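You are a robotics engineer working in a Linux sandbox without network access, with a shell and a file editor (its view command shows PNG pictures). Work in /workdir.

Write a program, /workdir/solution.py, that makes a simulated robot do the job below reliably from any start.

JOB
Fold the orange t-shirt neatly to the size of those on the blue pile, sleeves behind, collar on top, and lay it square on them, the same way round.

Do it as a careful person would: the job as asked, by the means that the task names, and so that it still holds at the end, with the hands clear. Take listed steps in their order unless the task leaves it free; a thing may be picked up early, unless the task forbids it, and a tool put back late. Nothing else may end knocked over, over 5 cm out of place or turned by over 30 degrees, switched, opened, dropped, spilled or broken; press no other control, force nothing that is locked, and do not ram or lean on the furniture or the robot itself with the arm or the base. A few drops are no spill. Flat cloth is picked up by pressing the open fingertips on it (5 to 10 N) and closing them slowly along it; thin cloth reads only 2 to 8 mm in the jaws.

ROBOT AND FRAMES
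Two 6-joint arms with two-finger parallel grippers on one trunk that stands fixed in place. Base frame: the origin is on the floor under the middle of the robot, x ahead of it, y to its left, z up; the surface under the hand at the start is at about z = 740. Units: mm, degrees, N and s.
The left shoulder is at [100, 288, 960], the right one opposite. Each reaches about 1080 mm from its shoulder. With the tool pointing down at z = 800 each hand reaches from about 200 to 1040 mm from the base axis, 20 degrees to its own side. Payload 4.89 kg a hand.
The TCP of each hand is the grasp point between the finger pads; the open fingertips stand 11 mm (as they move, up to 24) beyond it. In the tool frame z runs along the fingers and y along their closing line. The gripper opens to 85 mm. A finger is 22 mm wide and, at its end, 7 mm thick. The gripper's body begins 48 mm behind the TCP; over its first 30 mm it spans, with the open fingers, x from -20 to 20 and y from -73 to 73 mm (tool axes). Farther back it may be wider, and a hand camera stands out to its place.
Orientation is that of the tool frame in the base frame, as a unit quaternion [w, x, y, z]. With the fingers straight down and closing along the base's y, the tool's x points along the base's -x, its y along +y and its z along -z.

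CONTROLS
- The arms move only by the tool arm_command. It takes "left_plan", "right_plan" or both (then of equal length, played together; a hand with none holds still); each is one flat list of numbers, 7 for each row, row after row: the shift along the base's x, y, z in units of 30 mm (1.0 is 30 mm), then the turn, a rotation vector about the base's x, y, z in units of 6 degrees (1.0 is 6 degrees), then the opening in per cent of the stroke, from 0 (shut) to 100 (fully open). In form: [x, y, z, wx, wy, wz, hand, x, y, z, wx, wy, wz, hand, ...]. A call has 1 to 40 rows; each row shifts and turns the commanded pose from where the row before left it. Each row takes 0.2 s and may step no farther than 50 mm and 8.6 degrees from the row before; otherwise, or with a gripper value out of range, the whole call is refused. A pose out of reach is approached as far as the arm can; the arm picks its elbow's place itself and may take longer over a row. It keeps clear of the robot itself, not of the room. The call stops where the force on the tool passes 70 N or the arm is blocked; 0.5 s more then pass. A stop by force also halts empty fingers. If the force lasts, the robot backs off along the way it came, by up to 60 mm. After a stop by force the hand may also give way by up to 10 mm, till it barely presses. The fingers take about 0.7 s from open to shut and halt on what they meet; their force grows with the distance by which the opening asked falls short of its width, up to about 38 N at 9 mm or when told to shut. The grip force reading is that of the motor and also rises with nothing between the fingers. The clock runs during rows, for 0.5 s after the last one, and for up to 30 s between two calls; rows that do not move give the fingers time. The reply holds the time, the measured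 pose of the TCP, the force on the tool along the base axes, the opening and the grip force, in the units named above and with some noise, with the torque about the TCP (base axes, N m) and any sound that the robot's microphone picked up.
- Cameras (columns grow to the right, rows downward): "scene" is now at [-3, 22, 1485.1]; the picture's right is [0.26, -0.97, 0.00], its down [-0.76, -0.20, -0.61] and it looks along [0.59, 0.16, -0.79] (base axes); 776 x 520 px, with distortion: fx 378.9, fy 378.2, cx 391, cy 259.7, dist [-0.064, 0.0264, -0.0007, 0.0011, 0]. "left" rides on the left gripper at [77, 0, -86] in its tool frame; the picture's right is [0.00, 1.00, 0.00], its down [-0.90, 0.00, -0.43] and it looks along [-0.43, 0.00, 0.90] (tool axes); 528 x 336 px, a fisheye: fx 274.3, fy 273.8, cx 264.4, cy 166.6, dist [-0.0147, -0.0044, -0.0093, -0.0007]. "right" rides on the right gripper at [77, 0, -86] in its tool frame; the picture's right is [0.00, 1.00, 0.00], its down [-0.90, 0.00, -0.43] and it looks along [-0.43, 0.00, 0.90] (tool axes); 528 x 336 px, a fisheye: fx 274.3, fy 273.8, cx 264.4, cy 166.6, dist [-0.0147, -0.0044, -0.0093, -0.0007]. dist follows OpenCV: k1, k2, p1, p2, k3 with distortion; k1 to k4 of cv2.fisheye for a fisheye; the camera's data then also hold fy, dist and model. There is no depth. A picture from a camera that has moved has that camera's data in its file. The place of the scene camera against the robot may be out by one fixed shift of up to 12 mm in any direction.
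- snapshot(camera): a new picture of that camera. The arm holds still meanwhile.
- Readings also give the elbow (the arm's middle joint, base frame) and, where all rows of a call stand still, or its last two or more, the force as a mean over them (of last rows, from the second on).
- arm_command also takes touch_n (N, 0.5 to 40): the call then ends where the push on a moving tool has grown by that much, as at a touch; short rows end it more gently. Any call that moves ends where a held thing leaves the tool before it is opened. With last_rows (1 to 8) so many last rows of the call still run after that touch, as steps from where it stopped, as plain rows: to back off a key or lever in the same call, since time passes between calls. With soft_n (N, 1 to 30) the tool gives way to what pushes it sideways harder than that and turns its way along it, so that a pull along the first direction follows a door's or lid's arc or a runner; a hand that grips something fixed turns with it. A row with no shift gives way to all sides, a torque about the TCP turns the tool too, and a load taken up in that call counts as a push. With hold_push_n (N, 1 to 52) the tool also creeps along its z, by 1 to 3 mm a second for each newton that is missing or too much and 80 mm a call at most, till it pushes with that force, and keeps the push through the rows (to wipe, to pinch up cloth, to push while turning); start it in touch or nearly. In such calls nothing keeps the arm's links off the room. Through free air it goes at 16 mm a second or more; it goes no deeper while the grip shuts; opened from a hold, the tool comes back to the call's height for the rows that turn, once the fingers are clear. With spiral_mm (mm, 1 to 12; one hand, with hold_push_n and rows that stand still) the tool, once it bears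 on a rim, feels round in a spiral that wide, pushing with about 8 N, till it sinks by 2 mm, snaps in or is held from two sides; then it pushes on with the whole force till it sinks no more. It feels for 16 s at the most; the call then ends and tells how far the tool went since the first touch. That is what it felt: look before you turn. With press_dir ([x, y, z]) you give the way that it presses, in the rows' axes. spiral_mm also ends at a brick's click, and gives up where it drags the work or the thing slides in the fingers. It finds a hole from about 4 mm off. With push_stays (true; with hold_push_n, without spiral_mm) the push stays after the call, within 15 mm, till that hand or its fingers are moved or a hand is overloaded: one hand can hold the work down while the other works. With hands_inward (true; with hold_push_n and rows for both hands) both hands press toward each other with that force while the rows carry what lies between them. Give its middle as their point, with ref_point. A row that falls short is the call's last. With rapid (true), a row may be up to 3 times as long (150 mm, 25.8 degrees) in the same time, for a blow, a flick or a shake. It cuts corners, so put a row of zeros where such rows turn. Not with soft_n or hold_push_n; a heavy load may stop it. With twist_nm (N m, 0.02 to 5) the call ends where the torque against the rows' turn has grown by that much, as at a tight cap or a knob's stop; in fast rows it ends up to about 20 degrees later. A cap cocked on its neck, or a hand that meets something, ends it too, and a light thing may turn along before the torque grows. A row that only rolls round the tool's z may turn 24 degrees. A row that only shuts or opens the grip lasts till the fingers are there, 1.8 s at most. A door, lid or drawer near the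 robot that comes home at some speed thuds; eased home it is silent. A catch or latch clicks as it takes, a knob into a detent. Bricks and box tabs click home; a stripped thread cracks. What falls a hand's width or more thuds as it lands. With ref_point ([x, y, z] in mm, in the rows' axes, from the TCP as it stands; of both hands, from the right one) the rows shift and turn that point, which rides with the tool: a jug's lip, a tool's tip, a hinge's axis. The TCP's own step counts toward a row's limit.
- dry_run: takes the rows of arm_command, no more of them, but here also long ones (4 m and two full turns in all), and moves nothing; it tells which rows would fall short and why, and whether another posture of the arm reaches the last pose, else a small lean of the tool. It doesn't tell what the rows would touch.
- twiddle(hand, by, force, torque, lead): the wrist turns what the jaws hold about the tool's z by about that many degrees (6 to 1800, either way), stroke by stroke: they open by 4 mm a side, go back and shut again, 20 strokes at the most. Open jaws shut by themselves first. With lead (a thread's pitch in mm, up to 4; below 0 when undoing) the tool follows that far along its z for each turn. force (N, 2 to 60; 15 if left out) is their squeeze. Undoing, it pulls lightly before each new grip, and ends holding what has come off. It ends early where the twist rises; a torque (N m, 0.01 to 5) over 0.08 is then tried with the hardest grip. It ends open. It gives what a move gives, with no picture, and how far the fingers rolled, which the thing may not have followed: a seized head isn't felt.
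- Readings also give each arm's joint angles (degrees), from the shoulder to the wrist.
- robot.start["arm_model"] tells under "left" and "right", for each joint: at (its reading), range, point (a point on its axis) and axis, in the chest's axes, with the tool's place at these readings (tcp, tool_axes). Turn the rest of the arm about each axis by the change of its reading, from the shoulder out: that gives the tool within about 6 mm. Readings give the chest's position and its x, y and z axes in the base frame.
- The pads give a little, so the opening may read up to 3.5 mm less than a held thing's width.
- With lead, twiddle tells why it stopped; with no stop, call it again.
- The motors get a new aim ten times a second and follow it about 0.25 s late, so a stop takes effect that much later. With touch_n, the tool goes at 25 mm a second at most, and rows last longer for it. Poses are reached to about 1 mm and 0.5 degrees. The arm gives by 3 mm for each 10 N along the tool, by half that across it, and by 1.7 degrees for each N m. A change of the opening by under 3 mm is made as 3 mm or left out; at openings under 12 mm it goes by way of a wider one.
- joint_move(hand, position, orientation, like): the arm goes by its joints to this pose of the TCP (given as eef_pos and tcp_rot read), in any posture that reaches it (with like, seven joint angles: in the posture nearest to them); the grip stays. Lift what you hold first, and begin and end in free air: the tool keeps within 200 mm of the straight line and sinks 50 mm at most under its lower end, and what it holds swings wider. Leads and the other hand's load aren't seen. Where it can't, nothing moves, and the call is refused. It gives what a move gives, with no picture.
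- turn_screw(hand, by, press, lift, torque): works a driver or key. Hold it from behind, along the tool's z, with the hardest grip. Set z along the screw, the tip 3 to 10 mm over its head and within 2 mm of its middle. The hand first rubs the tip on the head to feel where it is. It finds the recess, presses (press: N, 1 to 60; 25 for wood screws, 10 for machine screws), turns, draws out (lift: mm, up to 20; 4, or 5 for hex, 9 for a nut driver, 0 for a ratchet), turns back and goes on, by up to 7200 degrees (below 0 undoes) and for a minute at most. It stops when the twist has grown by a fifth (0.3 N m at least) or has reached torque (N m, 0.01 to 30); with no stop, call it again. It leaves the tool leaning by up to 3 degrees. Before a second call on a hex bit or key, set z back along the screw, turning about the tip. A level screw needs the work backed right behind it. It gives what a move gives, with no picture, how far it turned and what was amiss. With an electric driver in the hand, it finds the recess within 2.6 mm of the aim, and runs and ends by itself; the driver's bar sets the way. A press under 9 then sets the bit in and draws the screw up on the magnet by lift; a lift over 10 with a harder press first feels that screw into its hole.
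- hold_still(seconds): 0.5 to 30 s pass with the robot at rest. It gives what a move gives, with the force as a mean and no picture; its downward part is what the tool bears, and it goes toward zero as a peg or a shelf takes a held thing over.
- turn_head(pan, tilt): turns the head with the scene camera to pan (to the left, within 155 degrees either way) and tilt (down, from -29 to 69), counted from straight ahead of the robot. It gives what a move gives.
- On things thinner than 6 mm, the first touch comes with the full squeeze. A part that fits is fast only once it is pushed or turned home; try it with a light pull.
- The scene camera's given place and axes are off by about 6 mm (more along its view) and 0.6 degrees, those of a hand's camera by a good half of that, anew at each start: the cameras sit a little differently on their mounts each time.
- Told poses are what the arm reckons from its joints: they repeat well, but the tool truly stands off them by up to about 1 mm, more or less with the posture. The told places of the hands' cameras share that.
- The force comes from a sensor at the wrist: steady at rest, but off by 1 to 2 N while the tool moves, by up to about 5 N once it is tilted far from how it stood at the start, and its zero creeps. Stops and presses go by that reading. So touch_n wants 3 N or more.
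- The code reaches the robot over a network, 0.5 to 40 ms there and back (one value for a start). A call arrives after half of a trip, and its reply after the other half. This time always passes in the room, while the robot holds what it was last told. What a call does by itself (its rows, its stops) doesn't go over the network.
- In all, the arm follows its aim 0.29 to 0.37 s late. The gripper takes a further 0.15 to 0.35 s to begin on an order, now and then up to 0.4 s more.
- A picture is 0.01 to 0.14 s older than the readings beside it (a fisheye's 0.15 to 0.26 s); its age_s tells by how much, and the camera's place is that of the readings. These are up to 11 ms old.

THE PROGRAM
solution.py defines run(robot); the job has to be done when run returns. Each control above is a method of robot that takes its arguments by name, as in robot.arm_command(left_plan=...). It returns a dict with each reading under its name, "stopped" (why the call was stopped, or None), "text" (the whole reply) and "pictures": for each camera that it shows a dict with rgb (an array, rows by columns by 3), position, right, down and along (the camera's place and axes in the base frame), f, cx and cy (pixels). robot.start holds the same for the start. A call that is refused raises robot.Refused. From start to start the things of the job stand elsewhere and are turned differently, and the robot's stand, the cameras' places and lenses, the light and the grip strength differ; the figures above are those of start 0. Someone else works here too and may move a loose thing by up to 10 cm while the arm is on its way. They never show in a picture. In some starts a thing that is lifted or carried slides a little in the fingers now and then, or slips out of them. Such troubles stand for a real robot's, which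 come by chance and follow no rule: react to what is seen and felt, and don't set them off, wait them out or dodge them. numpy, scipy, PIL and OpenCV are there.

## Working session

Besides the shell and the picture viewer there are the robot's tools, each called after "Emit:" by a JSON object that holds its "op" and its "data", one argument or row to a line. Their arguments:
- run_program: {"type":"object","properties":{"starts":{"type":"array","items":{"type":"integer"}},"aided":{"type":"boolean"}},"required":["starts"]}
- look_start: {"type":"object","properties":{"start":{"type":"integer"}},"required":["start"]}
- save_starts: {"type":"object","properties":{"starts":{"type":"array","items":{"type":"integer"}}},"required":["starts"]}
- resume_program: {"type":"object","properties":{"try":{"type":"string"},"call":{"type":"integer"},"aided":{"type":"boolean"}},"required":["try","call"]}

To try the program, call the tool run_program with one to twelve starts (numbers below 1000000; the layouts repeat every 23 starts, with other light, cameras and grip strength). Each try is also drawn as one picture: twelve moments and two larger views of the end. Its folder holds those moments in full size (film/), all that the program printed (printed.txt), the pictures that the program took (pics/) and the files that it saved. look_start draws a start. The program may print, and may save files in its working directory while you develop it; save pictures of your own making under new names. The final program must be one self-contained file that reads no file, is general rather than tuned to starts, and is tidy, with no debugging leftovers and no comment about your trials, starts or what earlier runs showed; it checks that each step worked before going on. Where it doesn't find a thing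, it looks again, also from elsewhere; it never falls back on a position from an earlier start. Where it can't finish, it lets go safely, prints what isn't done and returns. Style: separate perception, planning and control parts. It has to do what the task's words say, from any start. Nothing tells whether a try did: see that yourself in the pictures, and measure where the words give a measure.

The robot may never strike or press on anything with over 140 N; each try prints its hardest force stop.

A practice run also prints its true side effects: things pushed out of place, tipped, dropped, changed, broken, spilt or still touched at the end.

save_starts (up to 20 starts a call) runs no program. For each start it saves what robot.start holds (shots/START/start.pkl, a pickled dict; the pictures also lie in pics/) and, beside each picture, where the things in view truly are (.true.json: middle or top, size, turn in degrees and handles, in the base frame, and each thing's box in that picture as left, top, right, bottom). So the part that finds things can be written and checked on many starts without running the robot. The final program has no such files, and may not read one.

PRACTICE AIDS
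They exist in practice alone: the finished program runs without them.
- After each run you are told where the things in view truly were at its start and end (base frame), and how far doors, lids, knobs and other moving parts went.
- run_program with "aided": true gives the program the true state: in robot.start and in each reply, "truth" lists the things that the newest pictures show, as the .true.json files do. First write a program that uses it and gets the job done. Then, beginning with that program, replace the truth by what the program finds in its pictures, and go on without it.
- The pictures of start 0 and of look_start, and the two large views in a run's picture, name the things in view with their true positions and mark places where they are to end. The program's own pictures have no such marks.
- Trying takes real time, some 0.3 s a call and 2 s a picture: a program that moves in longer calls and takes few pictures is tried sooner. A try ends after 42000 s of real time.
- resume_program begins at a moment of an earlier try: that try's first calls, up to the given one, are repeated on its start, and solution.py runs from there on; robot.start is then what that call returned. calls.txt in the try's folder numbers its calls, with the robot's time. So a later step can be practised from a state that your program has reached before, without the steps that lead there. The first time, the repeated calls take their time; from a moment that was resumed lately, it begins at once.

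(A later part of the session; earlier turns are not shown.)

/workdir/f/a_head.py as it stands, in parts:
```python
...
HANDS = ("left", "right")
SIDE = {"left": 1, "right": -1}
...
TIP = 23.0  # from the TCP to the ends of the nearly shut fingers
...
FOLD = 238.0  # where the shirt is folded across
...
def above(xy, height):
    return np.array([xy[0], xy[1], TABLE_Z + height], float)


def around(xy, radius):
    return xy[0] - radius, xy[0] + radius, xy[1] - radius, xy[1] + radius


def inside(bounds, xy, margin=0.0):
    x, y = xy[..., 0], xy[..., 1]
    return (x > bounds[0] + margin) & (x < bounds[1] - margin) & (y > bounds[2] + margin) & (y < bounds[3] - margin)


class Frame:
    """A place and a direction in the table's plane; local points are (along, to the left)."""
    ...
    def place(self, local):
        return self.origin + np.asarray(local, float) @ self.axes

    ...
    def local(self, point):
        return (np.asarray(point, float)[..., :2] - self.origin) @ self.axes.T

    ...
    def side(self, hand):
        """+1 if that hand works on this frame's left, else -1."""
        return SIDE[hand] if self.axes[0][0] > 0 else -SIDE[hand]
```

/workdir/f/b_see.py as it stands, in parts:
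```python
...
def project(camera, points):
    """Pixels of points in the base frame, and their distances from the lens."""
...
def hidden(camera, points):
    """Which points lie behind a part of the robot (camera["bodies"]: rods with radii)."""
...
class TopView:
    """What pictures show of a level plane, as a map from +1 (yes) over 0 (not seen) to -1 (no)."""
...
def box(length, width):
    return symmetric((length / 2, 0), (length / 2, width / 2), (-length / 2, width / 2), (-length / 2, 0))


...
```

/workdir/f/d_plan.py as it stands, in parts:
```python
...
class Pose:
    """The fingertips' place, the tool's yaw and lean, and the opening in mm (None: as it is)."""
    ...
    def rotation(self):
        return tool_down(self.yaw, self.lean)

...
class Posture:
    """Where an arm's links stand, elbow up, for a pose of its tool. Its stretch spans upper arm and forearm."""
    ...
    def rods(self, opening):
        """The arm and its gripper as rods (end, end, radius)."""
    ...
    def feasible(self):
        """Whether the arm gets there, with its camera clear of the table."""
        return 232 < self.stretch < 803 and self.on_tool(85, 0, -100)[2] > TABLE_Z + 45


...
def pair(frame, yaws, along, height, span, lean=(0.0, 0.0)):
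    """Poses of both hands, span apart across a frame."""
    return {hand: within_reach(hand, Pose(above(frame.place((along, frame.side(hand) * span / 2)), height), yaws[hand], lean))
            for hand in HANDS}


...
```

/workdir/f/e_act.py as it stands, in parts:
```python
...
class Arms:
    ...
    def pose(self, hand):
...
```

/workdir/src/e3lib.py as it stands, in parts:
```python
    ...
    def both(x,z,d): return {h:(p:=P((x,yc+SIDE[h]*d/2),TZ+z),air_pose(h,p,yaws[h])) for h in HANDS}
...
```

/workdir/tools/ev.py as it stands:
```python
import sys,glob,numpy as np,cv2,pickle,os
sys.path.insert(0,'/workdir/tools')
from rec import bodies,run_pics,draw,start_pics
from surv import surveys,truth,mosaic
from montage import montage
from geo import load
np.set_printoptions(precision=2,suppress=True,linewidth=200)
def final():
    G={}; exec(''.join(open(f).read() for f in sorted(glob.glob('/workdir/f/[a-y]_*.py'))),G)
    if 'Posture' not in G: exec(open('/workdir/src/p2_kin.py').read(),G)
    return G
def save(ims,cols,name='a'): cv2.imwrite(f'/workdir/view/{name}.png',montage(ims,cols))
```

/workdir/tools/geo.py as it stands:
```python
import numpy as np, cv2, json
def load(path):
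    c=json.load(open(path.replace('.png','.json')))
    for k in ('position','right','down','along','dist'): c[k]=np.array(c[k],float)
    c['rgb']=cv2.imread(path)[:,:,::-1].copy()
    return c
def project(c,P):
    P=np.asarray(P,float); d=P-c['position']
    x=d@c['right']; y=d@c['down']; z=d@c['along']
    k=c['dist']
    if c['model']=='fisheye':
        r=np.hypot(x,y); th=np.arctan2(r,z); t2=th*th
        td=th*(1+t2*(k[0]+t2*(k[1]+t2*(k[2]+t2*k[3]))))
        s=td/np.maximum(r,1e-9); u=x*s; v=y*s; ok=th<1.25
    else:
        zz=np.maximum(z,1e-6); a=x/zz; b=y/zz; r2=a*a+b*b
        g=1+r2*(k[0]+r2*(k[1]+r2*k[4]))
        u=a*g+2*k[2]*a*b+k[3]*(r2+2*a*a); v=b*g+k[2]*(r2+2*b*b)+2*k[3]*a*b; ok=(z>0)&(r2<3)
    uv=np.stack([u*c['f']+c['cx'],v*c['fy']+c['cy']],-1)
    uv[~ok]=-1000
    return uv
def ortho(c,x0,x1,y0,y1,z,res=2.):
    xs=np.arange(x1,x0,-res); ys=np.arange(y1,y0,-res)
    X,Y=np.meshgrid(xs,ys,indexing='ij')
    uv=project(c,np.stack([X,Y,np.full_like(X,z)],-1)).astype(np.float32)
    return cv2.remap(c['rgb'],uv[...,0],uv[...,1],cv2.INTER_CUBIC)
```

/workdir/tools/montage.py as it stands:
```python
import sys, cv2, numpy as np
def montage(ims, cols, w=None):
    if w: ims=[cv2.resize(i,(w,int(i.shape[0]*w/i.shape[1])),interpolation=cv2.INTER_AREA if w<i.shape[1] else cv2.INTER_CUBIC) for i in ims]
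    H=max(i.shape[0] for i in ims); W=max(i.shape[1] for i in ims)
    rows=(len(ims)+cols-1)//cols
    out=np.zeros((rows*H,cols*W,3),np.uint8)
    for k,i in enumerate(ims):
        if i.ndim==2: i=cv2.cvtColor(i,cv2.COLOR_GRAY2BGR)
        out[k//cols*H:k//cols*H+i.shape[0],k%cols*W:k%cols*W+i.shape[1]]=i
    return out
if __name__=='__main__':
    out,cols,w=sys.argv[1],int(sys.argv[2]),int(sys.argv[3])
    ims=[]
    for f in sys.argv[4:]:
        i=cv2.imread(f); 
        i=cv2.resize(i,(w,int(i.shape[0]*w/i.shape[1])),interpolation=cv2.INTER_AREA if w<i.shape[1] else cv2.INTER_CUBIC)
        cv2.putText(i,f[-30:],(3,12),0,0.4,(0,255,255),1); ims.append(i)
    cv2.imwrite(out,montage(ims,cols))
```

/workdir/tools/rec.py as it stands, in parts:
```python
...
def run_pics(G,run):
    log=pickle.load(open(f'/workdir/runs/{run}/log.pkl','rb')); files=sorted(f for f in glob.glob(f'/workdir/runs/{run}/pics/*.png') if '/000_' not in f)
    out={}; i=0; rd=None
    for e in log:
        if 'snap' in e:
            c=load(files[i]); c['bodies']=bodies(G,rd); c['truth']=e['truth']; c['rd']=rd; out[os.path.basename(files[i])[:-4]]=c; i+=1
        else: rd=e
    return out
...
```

Emit:
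{"op": "resume_program", "data": {
  "try": "016_start8",
  "call": 43,
  "aided": true
}}

```text
start 8: the program ran to its end; ended at 98 s after 33 calls; force stops 0; side effects: pupil tee is still touched; picture: runs/017_start8/film.png
truly, at the start (base frame, mm): orange t-shirt middle [794.0, -61.0, 770.0], its own corners (two of the hem, then the upper outer ends) [[875.0, -66.0, 742.0], [800.0, -31.0, 745.0], [789.0, 25.0, 741.0], [866.0, -138.0, 741.0]], the middle of its top edge [693.0, -57.0, 749.0], 18% lying open; folded t-shirt middle [787.0, 313.0, 771.0], turned 89.0 degrees; folded t-shirt middle [790.0, 322.0, 750.0], turned 87.0 degrees
truly, at the end (base frame, mm): orange t-shirt middle [511.0, -93.0, 793.0], its own corners (two of the hem, then the upper outer ends) [[413.0, -249.0, 941.0], [408.0, 81.0, 951.0], [605.0, 72.0, 741.0], [572.0, -274.0, 748.0]], the middle of its top edge [711.0, -98.0, 742.0], 66% lying open
#6 hang [25.0,9.1] ['[-32.0,-157.9]127.0', '[-12.0,201.1]168.0'] 0.24
#10 base [20.0,12.1] ['[116.0,-236.9]7.0', '[168.0,210.1]13.0'] 0.64
#14 hang [-115.0,9.1] ['[-146.0,-174.9]118.0', '[-122.0,203.1]159.0'] 0.22
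#18 drag [22.0,9.1] ['[112.0,-247.9]14.0', '[151.0,240.1]13.0'] 0.68
#23 fast [20.0,10.1] ['[125.0,-155.9]1.0', '[158.0,212.1]10.0'] 0.64
#28 lowdrag [10.0,12.1] ['[121.0,-159.9]1.0', '[149.0,184.1]10.0'] 0.66
#33 steep [14.0,14.1] ['[120.0,-155.9]1.0', '[153.0,190.1]8.0'] 0.66
```

Emit:
{"op": "resume_program", "data": {
  "try": "016_start13",
  "call": 43,
  "aided": true
}}

```text
start 13: the program ran to its end; ended at 97 s after 33 calls; force stops 0; side effects: pupil tee is still touched; picture: runs/018_start13/film.png
truly, at the start (base frame, mm): orange t-shirt middle [591.0, -59.0, 770.0], its own corners (two of the hem, then the upper outer ends) [[513.0, -41.0, 742.0], [581.0, -88.0, 745.0], [582.0, -145.0, 741.0], [533.0, 28.0, 741.0]], the middle of its top edge [691.0, -80.0, 749.0], 18% lying open; folded t-shirt middle [720.0, -325.0, 771.0], turned -92.0 degrees; folded t-shirt middle [718.0, -336.0, 750.0], turned -94.0 degrees
truly, at the end (base frame, mm): orange t-shirt middle [664.0, 79.0, 796.0], its own corners (two of the hem, then the upper outer ends) [[757.0, 231.0, 938.0], [755.0, -100.0, 945.0], [572.0, -86.0, 741.0], [620.0, 238.0, 741.0]], the middle of its top edge [467.0, 90.0, 742.0], 63% lying open; folded t-shirt middle [720.0, -325.0, 771.0], turned -92.0 degrees; folded t-shirt middle [718.0, -336.0, 750.0], turned -94.0 degrees
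#6 hang [9.0,16.3] ['[-23.0,-159.7]135.0', '[2.0,205.3]170.0'] 0.23
#10 base [26.0,17.3] ['[152.0,-216.7]3.0', '[189.0,195.3]1.0'] 0.6
#14 hang [-101.0,16.3] ['[-138.0,-163.7]136.0', '[-109.0,212.3]169.0'] 0.24
#18 drag [43.0,24.3] ['[125.0,-239.7]1.0', '[137.0,249.3]7.0'] 0.64
#23 fast [37.0,22.3] ['[143.0,-150.7]1.0', '[149.0,272.3]7.0'] 0.64
#28 lowdrag [22.0,24.3] ['[139.0,-179.7]1.0', '[178.0,210.3]1.0'] 0.65
#33 steep [22.0,24.3] ['[127.0,-151.7]1.0', '[175.0,172.3]1.0'] 0.63
```

```bash
ls -la --time-style=full-iso /workdir/runs | tail -4
```

```text
drwxr-xr-x  4 agent agent 4096 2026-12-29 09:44:40.737990986 +0000 016_start13
drwxr-xr-x  4 agent agent 4096 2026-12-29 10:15:44.978069617 +0000 016_start8
drwxr-xr-x  4 agent agent 4096 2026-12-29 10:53:53.534166144 +0000 017_start8
drwxr-xr-x  4 agent agent 4096 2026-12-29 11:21:35.066236225 +0000 018_start13
```

```bash
cd /workdir && ls runs/017_start8/pics runs/018_start13/pics | grep scene.png | tr '\n' ' '; cat > /tmp/h2.py <<'E'
import sys; sys.path.insert(0,'/workdir/tools')
from ev import *
ims=[]
for run in ('017_start8','018_start13'):
    fs=[f for f in sorted(glob.glob(f'/workdir/runs/{run}/pics/*scene.png')) if '/000' not in f]
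    for f,n in zip(fs,'hang base hang drag fast lowdrag steep'.split()):
        im=cv2.imread(f)[110:380,230:550]; im=cv2.resize(im,None,fx=1.22,fy=1.22,interpolation=cv2.INTER_CUBIC); cv2.putText(im,run+' '+n,(4,14),0,.5,(255,0,0)); ims.append(im)
    ims.append(im*0)
save(ims,4)
E
python3 /tmp/h2.py
```

```text
058_scene.png 062_scene.png 066_scene.png 070_scene.png 076_scene.png 082_scene.png 088_scene.png 058_scene.png 062_scene.png 066_scene.png 070_scene.png 075_scene.png 081_scene.png 087_scene.png 
```

View /workdir/view/a.png

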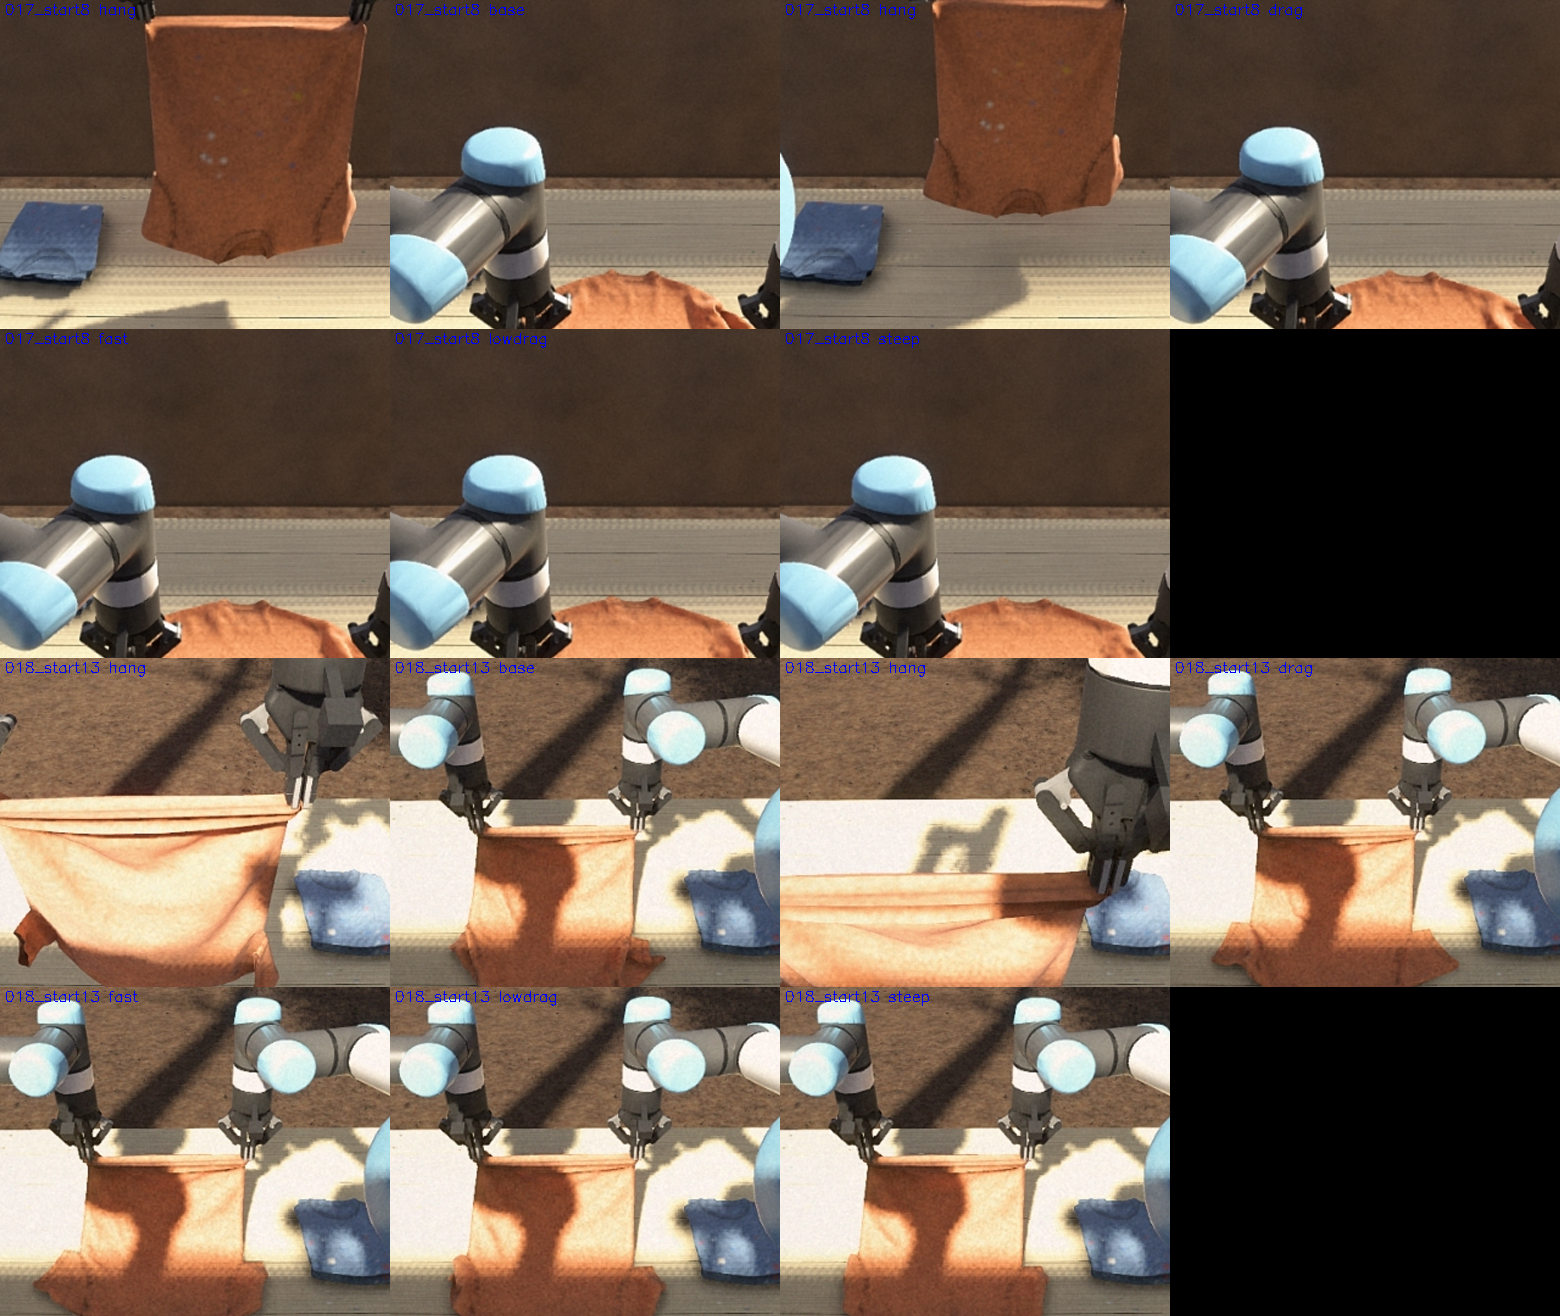

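```bash
cd /workdir && ls runs/016_start13/film; python3 - <<'E'
import sys; sys.path.insert(0,'/workdir/tools')
from ev import *
G=final(); globals().update({k:v for k,v in G.items() if k[0]!='_'})
P=run_pics(G,'016_start13'); ims=[]
v=TopView([P['107_right']],around((712,-305),190),None,orange,60,0.7); im=v.layers[0][0].clip(0,255).astype(np.uint8)[::-1,::-1,::-1].copy()
for q in Frame((712,-305),180.4).place(box(244,215)[0]): cv2.circle(im,tuple((im.shape[0]-1-((q-v.corner)/v.cell)).round().astype(int)[::-1].tolist()),1,(0,255,0),-1)
ims.append(im)
for k in ('101_left','102_right','095_left','096_right'): ims.append(cv2.resize(P[k]['rgb'][...,::-1],(543,543*336//528)))
f=sorted(glob.glob('/workdir/runs/016_start13/film/*'))
im=cv2.imread([x for x in f][11]); print(f[11],im.shape); ims.append(cv2.resize(im[180:320,430:610],None,fx=3,fy=3,interpolation=cv2.INTER_CUBIC))
ims=[cv2.copyMakeBorder(i,0,543-i.shape[0],0,543-i.shape[1],cv2.BORDER_CONSTANT) for i in ims]
save(ims,3)
E
```

```text
00_0s.png
01_9s.png
02_22s.png
03_35s.png
04_46s.png
05_59s.png
06_70s.png
07_84s.png
08_98s.png
09_111s.png
10_126s.png
11_139s.png
/workdir/runs/016_start13/film/11_139s.png (400, 640, 3)
```

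View /workdir/view/a.png

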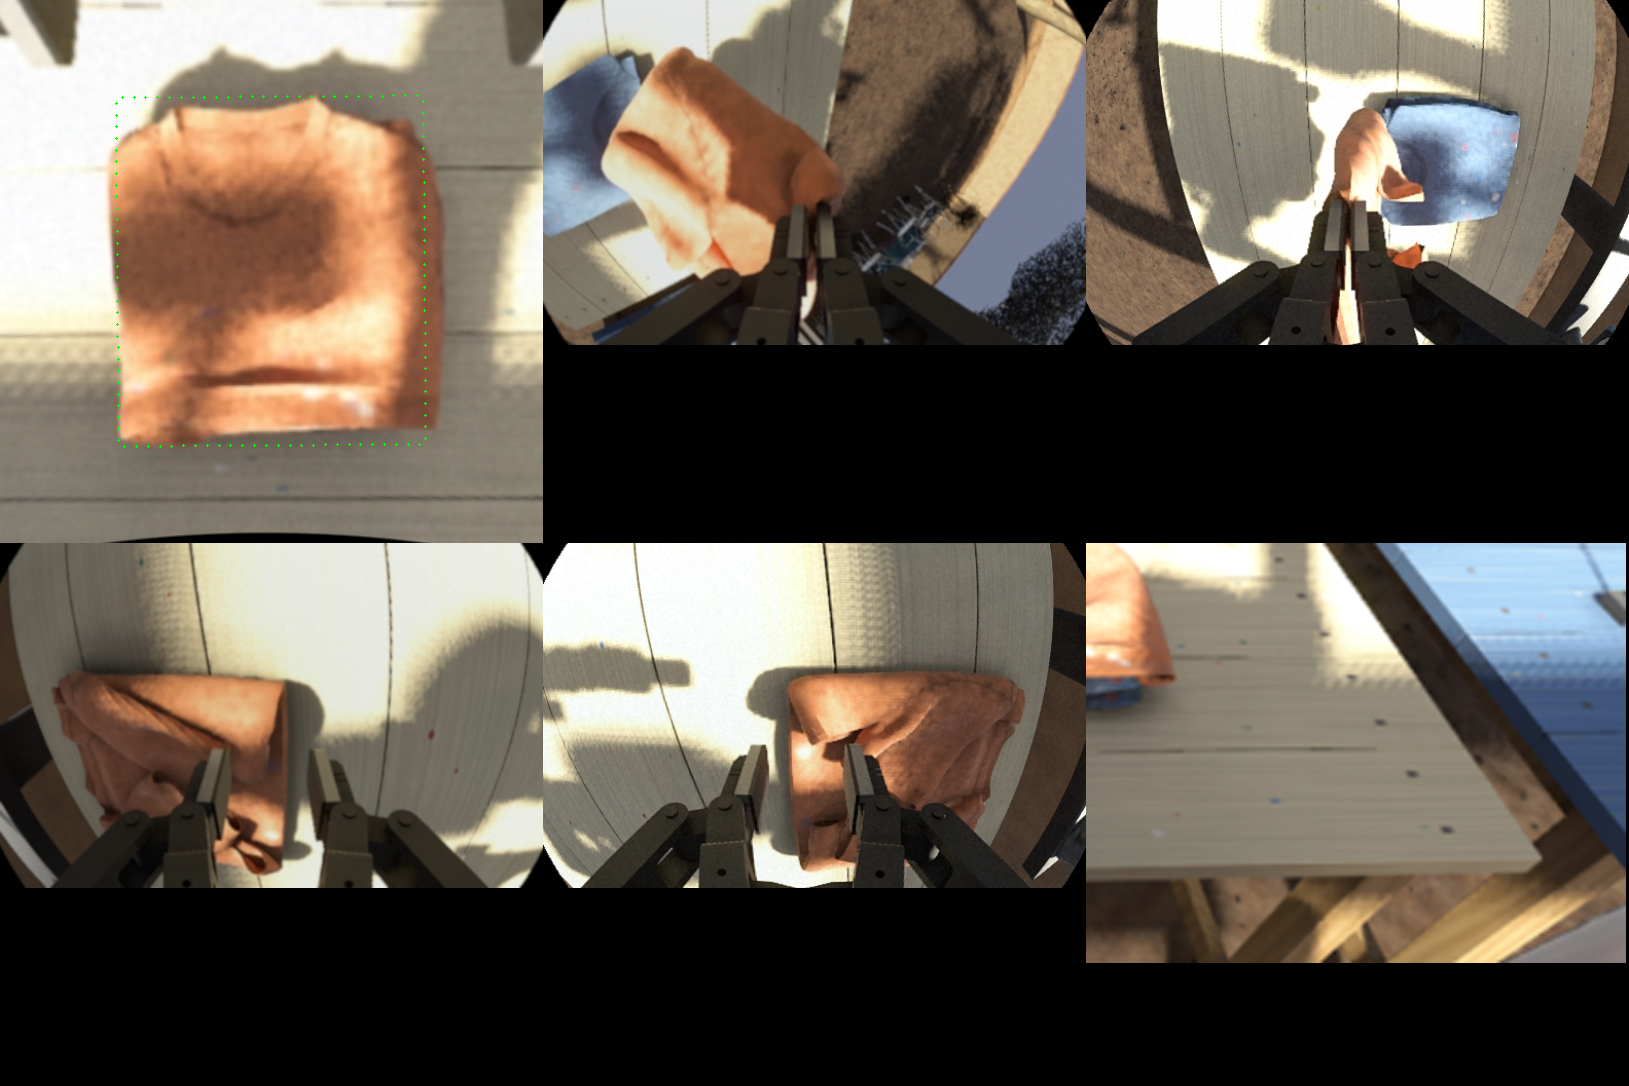

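```bash
cd /workdir && cat > /tmp/h3.py <<'E'
import sys; sys.path.insert(0,'/workdir/tools')
from ev import *
G=final(); globals().update({k:v for k,v in G.items() if k[0]!='_'})
c0=run_pics(G,'016_start8')['057_left']
def cam(hand,pose,b):
    R=pose.rotation(); c=dict(c0); c['position']=pose.tip+R.apply([77,0,-86-TIP]); c['right']=R.apply([0,1,0]); c['down']=R.apply([-.903,0,-.43]); c['along']=R.apply([-.43,0,.903]); c['bodies']=b; return c
for place in (Frame((725,-84),180),Frame((448,66),0)):
  res=[]
  for along,height,lean in product(range(105,226,20),range(110,231,30),range(-32,33,8)):
    if np.hypot(along-FOLD-25,height)>225: continue
    P=pair(place,{'left':0,'right':0},along,height,330,(lean,0)); b=[r for h in HANDS for r in Posture(h,P[h]).rods(3)]
    x,y=np.meshgrid(np.arange(-10,115,8.),np.arange(-110,111,10.)); pts=np.dstack([place.place(np.dstack([x,y])),np.full(x.shape,742.)])
    vis=np.zeros(x.shape,bool); both=np.ones(x.shape,bool)
    for h in HANDS:
        c=cam(h,P[h],b); px,d=project(c,pts); ok=inside((0,527,0,335),px,2)&~hidden(c,pts)
        cl=place.local(c['position']); cz=c['position'][2]-740
        t=(cz-height-3)/cz; xs=cl[0]+(x-cl[0])*t   # where the ray crosses the hem's height
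        ok&=xs<along-22
        vis|=ok; both&=ok
    res.append((round(vis.mean(),2),round(both.mean(),2),along,height,lean,all(Posture(h,P[h]).feasible() for h in HANDS)))
  res.sort(reverse=True); print(res[:25]); print([r for r in res if r[2:5] in((165,140,-16),(125,110,-16))])
E
python3 /tmp/h3.py
```

```text
[(np.float64(0.57), np.float64(0.08), 225, 110, 0, True), (np.float64(0.54), np.float64(0.08), 185, 110, -16, True), (np.float64(0.54), np.float64(0.07), 225, 110, 8, True), (np.float64(0.53), np.float64(0.08), 185, 110, -8, True), (np.float64(0.53), np.float64(0.06), 205, 110, 0, True), (np.float64(0.52), np.float64(0.08), 145, 110, -24, True), (np.float64(0.51), np.float64(0.08), 145, 110, -16, True), (np.float64(0.51), np.float64(0.08), 145, 110, -32, True), (np.float64(0.5), np.float64(0.07), 165, 110, -16, True), (np.float64(0.5), np.float64(0.05), 205, 110, -8, True), (np.float64(0.49), np.float64(0.08), 185, 110, 0, True), (np.float64(0.48), np.float64(0.1), 205, 110, 8, True), (np.float64(0.48), np.float64(0.07), 165, 110, -24, True), (np.float64(0.48), np.float64(0.06), 165, 140, -32, True), (np.float64(0.48), np.float64(0.06), 125, 140, -32, True), (np.float64(0.48), np.float64(0.05), 205, 140, -8, True), (np.float64(0.48), np.float64(0.05), 185, 140, -16, True), (np.float64(0.47), np.float64(0.08), 105, 110, -32, True), (np.float64(0.47), np.float64(0.07), 165, 110, -32, True), (np.float64(0.47), np.float64(0.07), 125, 110, -32, True), (np.float64(0.46), np.float64(0.05), 225, 110, -8, True), (np.float64(0.46), np.float64(0.05), 185, 110, -24, True), (np.float64(0.46), np.float64(0.05), 165, 140, -24, True), (np.float64(0.46), np.float64(0.05), 165, 110, -8, True), (np.float64(0.46), np.float64(0.04), 225, 140, -8, True)]
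[(np.float64(0.44), np.float64(0.04), 165, 140, -16, True), (np.float64(0.4), np.float64(0.07), 125, 110, -16, True)]
[(np.float64(1.0), np.float64(1.0), 225, 200, -24, True), (np.float64(1.0), np.float64(1.0), 225, 200, -32, True), (np.float64(1.0), np.float64(1.0), 225, 170, -32, True), (np.float64(1.0), np.float64(1.0), 225, 140, -32, True), (np.float64(1.0), np.float64(1.0), 205, 200, -24, True), (np.float64(1.0), np.float64(1.0), 205, 200, -32, True), (np.float64(1.0), np.float64(1.0), 205, 170, -24, True), (np.float64(1.0), np.float64(1.0), 205, 170, -32, True), (np.float64(1.0), np.float64(1.0), 205, 140, -32, True), (np.float64(1.0), np.float64(1.0), 205, 110, -32, True), (np.float64(1.0), np.float64(1.0), 185, 200, -16, True), (np.float64(1.0), np.float64(1.0), 185, 200, -24, True), (np.float64(1.0), np.float64(1.0), 185, 200, -32, True), (np.float64(1.0), np.float64(1.0), 185, 170, -24, True), (np.float64(1.0), np.float64(1.0), 185, 170, -32, True), (np.float64(1.0), np.float64(1.0), 185, 140, -24, True), (np.float64(1.0), np.float64(1.0), 185, 140, -32, True), (np.float64(1.0), np.float64(1.0), 185, 110, -32, True), (np.float64(1.0), np.float64(1.0), 165, 200, -16, True), (np.float64(1.0), np.float64(1.0), 165, 200, -24, True), (np.float64(1.0), np.float64(1.0), 165, 200, -32, True), (np.float64(1.0), np.float64(1.0), 165, 170, -16, True), (np.float64(1.0), np.float64(1.0), 165, 170, -24, True), (np.float64(1.0), np.float64(1.0), 165, 170, -32, True), (np.float64(1.0), np.float64(1.0), 165, 140, -24, True)]
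[(np.float64(1.0), np.float64(1.0), 125, 110, -16, True), (np.float64(1.0), np.float64(0.98), 165, 140, -16, True)]
```

```bash
cd /workdir && cat > /tmp/h3.py <<'E'
import sys; sys.path.insert(0,'/workdir/tools')
from ev import *
G=final(); globals().update({k:v for k,v in G.items() if k[0]!='_'})
c0=run_pics(G,'016_start8')['057_left']
def cam(hand,pose,b):
    R=pose.rotation(); c=dict(c0); c['position']=pose.tip+R.apply([77,0,-86-TIP]); c['right']=R.apply([0,1,0]); c['down']=R.apply([-.903,0,-.43]); c['along']=R.apply([-.43,0,.903]); c['bodies']=b; return c
place=Frame((725,-84),180)
res=[]
x,y=np.meshgrid(np.arange(0,105,10.),np.arange(-90,91,15.)); pts=np.dstack([place.place(np.dstack([x,y])),np.full(x.shape,742.)])
for along,height,lean,yaw,sway in product((125,165,205),(110,160),(-32,-16,0),(-60,-30,0,30,60),(-20,0,20)):
    P={h:Pose(above(place.place((along,place.side(h)*165)),height),yaw*SIDE[h],(-lean*-1,sway*SIDE[h])) for h in HANDS}
    b=[r for h in HANDS for r in Posture(h,P[h]).rods(3)]
    vis=np.zeros(x.shape,bool)
    for h in HANDS:
        c=cam(h,P[h],b); px,d=project(c,pts); ok=inside((0,527,0,335),px,2)&~hidden(c,pts)
        cl=place.local(c['position']); cz=c['position'][2]-740
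        t=(cz-height-3)/cz; xs=cl[0]+(x-cl[0])*t; ys=cl[1]+(y-cl[1])*t
        ok&=xs<along-22
        vis|=ok
    res.append((float(round(vis.mean(),2)),along,height,lean,yaw,sway,all(Posture(h,P[h]).feasible() for h in HANDS)))
res.sort(reverse=True); print(*res[:30],sep='\n'); print([r for r in res if r[1:6]==(165,110,-16,0,0)])
E
python3 /tmp/h3.py
```

```text
(1.0, 205, 160, 0, 60, -20, True)
(1.0, 205, 160, -16, 60, 0, True)
(1.0, 205, 160, -16, 60, -20, True)
(1.0, 205, 160, -16, 30, 0, True)
(1.0, 205, 160, -16, 30, -20, True)
(1.0, 205, 160, -32, 60, -20, True)
(1.0, 205, 160, -32, 30, -20, True)
(1.0, 205, 110, 0, 60, 0, True)
(1.0, 205, 110, 0, 60, -20, True)
(1.0, 205, 110, -16, 60, -20, True)
(1.0, 205, 110, -16, 30, -20, True)
(1.0, 205, 110, -32, 30, -20, True)
(1.0, 165, 160, -16, 60, 0, True)
(1.0, 165, 160, -16, 60, -20, True)
(1.0, 165, 160, -32, 60, -20, True)
(1.0, 165, 160, -32, 30, -20, True)
(1.0, 165, 110, -16, 60, 0, True)
(1.0, 165, 110, -16, 60, -20, True)
(1.0, 165, 110, -32, 60, -20, True)
(1.0, 165, 110, -32, 30, -20, True)
(1.0, 125, 160, -32, 60, 0, True)
(1.0, 125, 160, -32, 60, -20, True)
(1.0, 125, 110, -32, 60, -20, True)
(0.96, 125, 110, -32, 60, 0, True)
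(0.94, 165, 160, -32, 60, 0, True)
(0.94, 165, 160, -32, 30, 0, True)
(0.93, 205, 110, -16, 30, 0, True)
(0.92, 205, 110, -16, 60, 0, True)
(0.92, 165, 160, -32, 30, 20, True)
(0.91, 205, 110, 0, 30, -20, True)
[(0.56, 165, 110, -16, 0, 0, True)]
```

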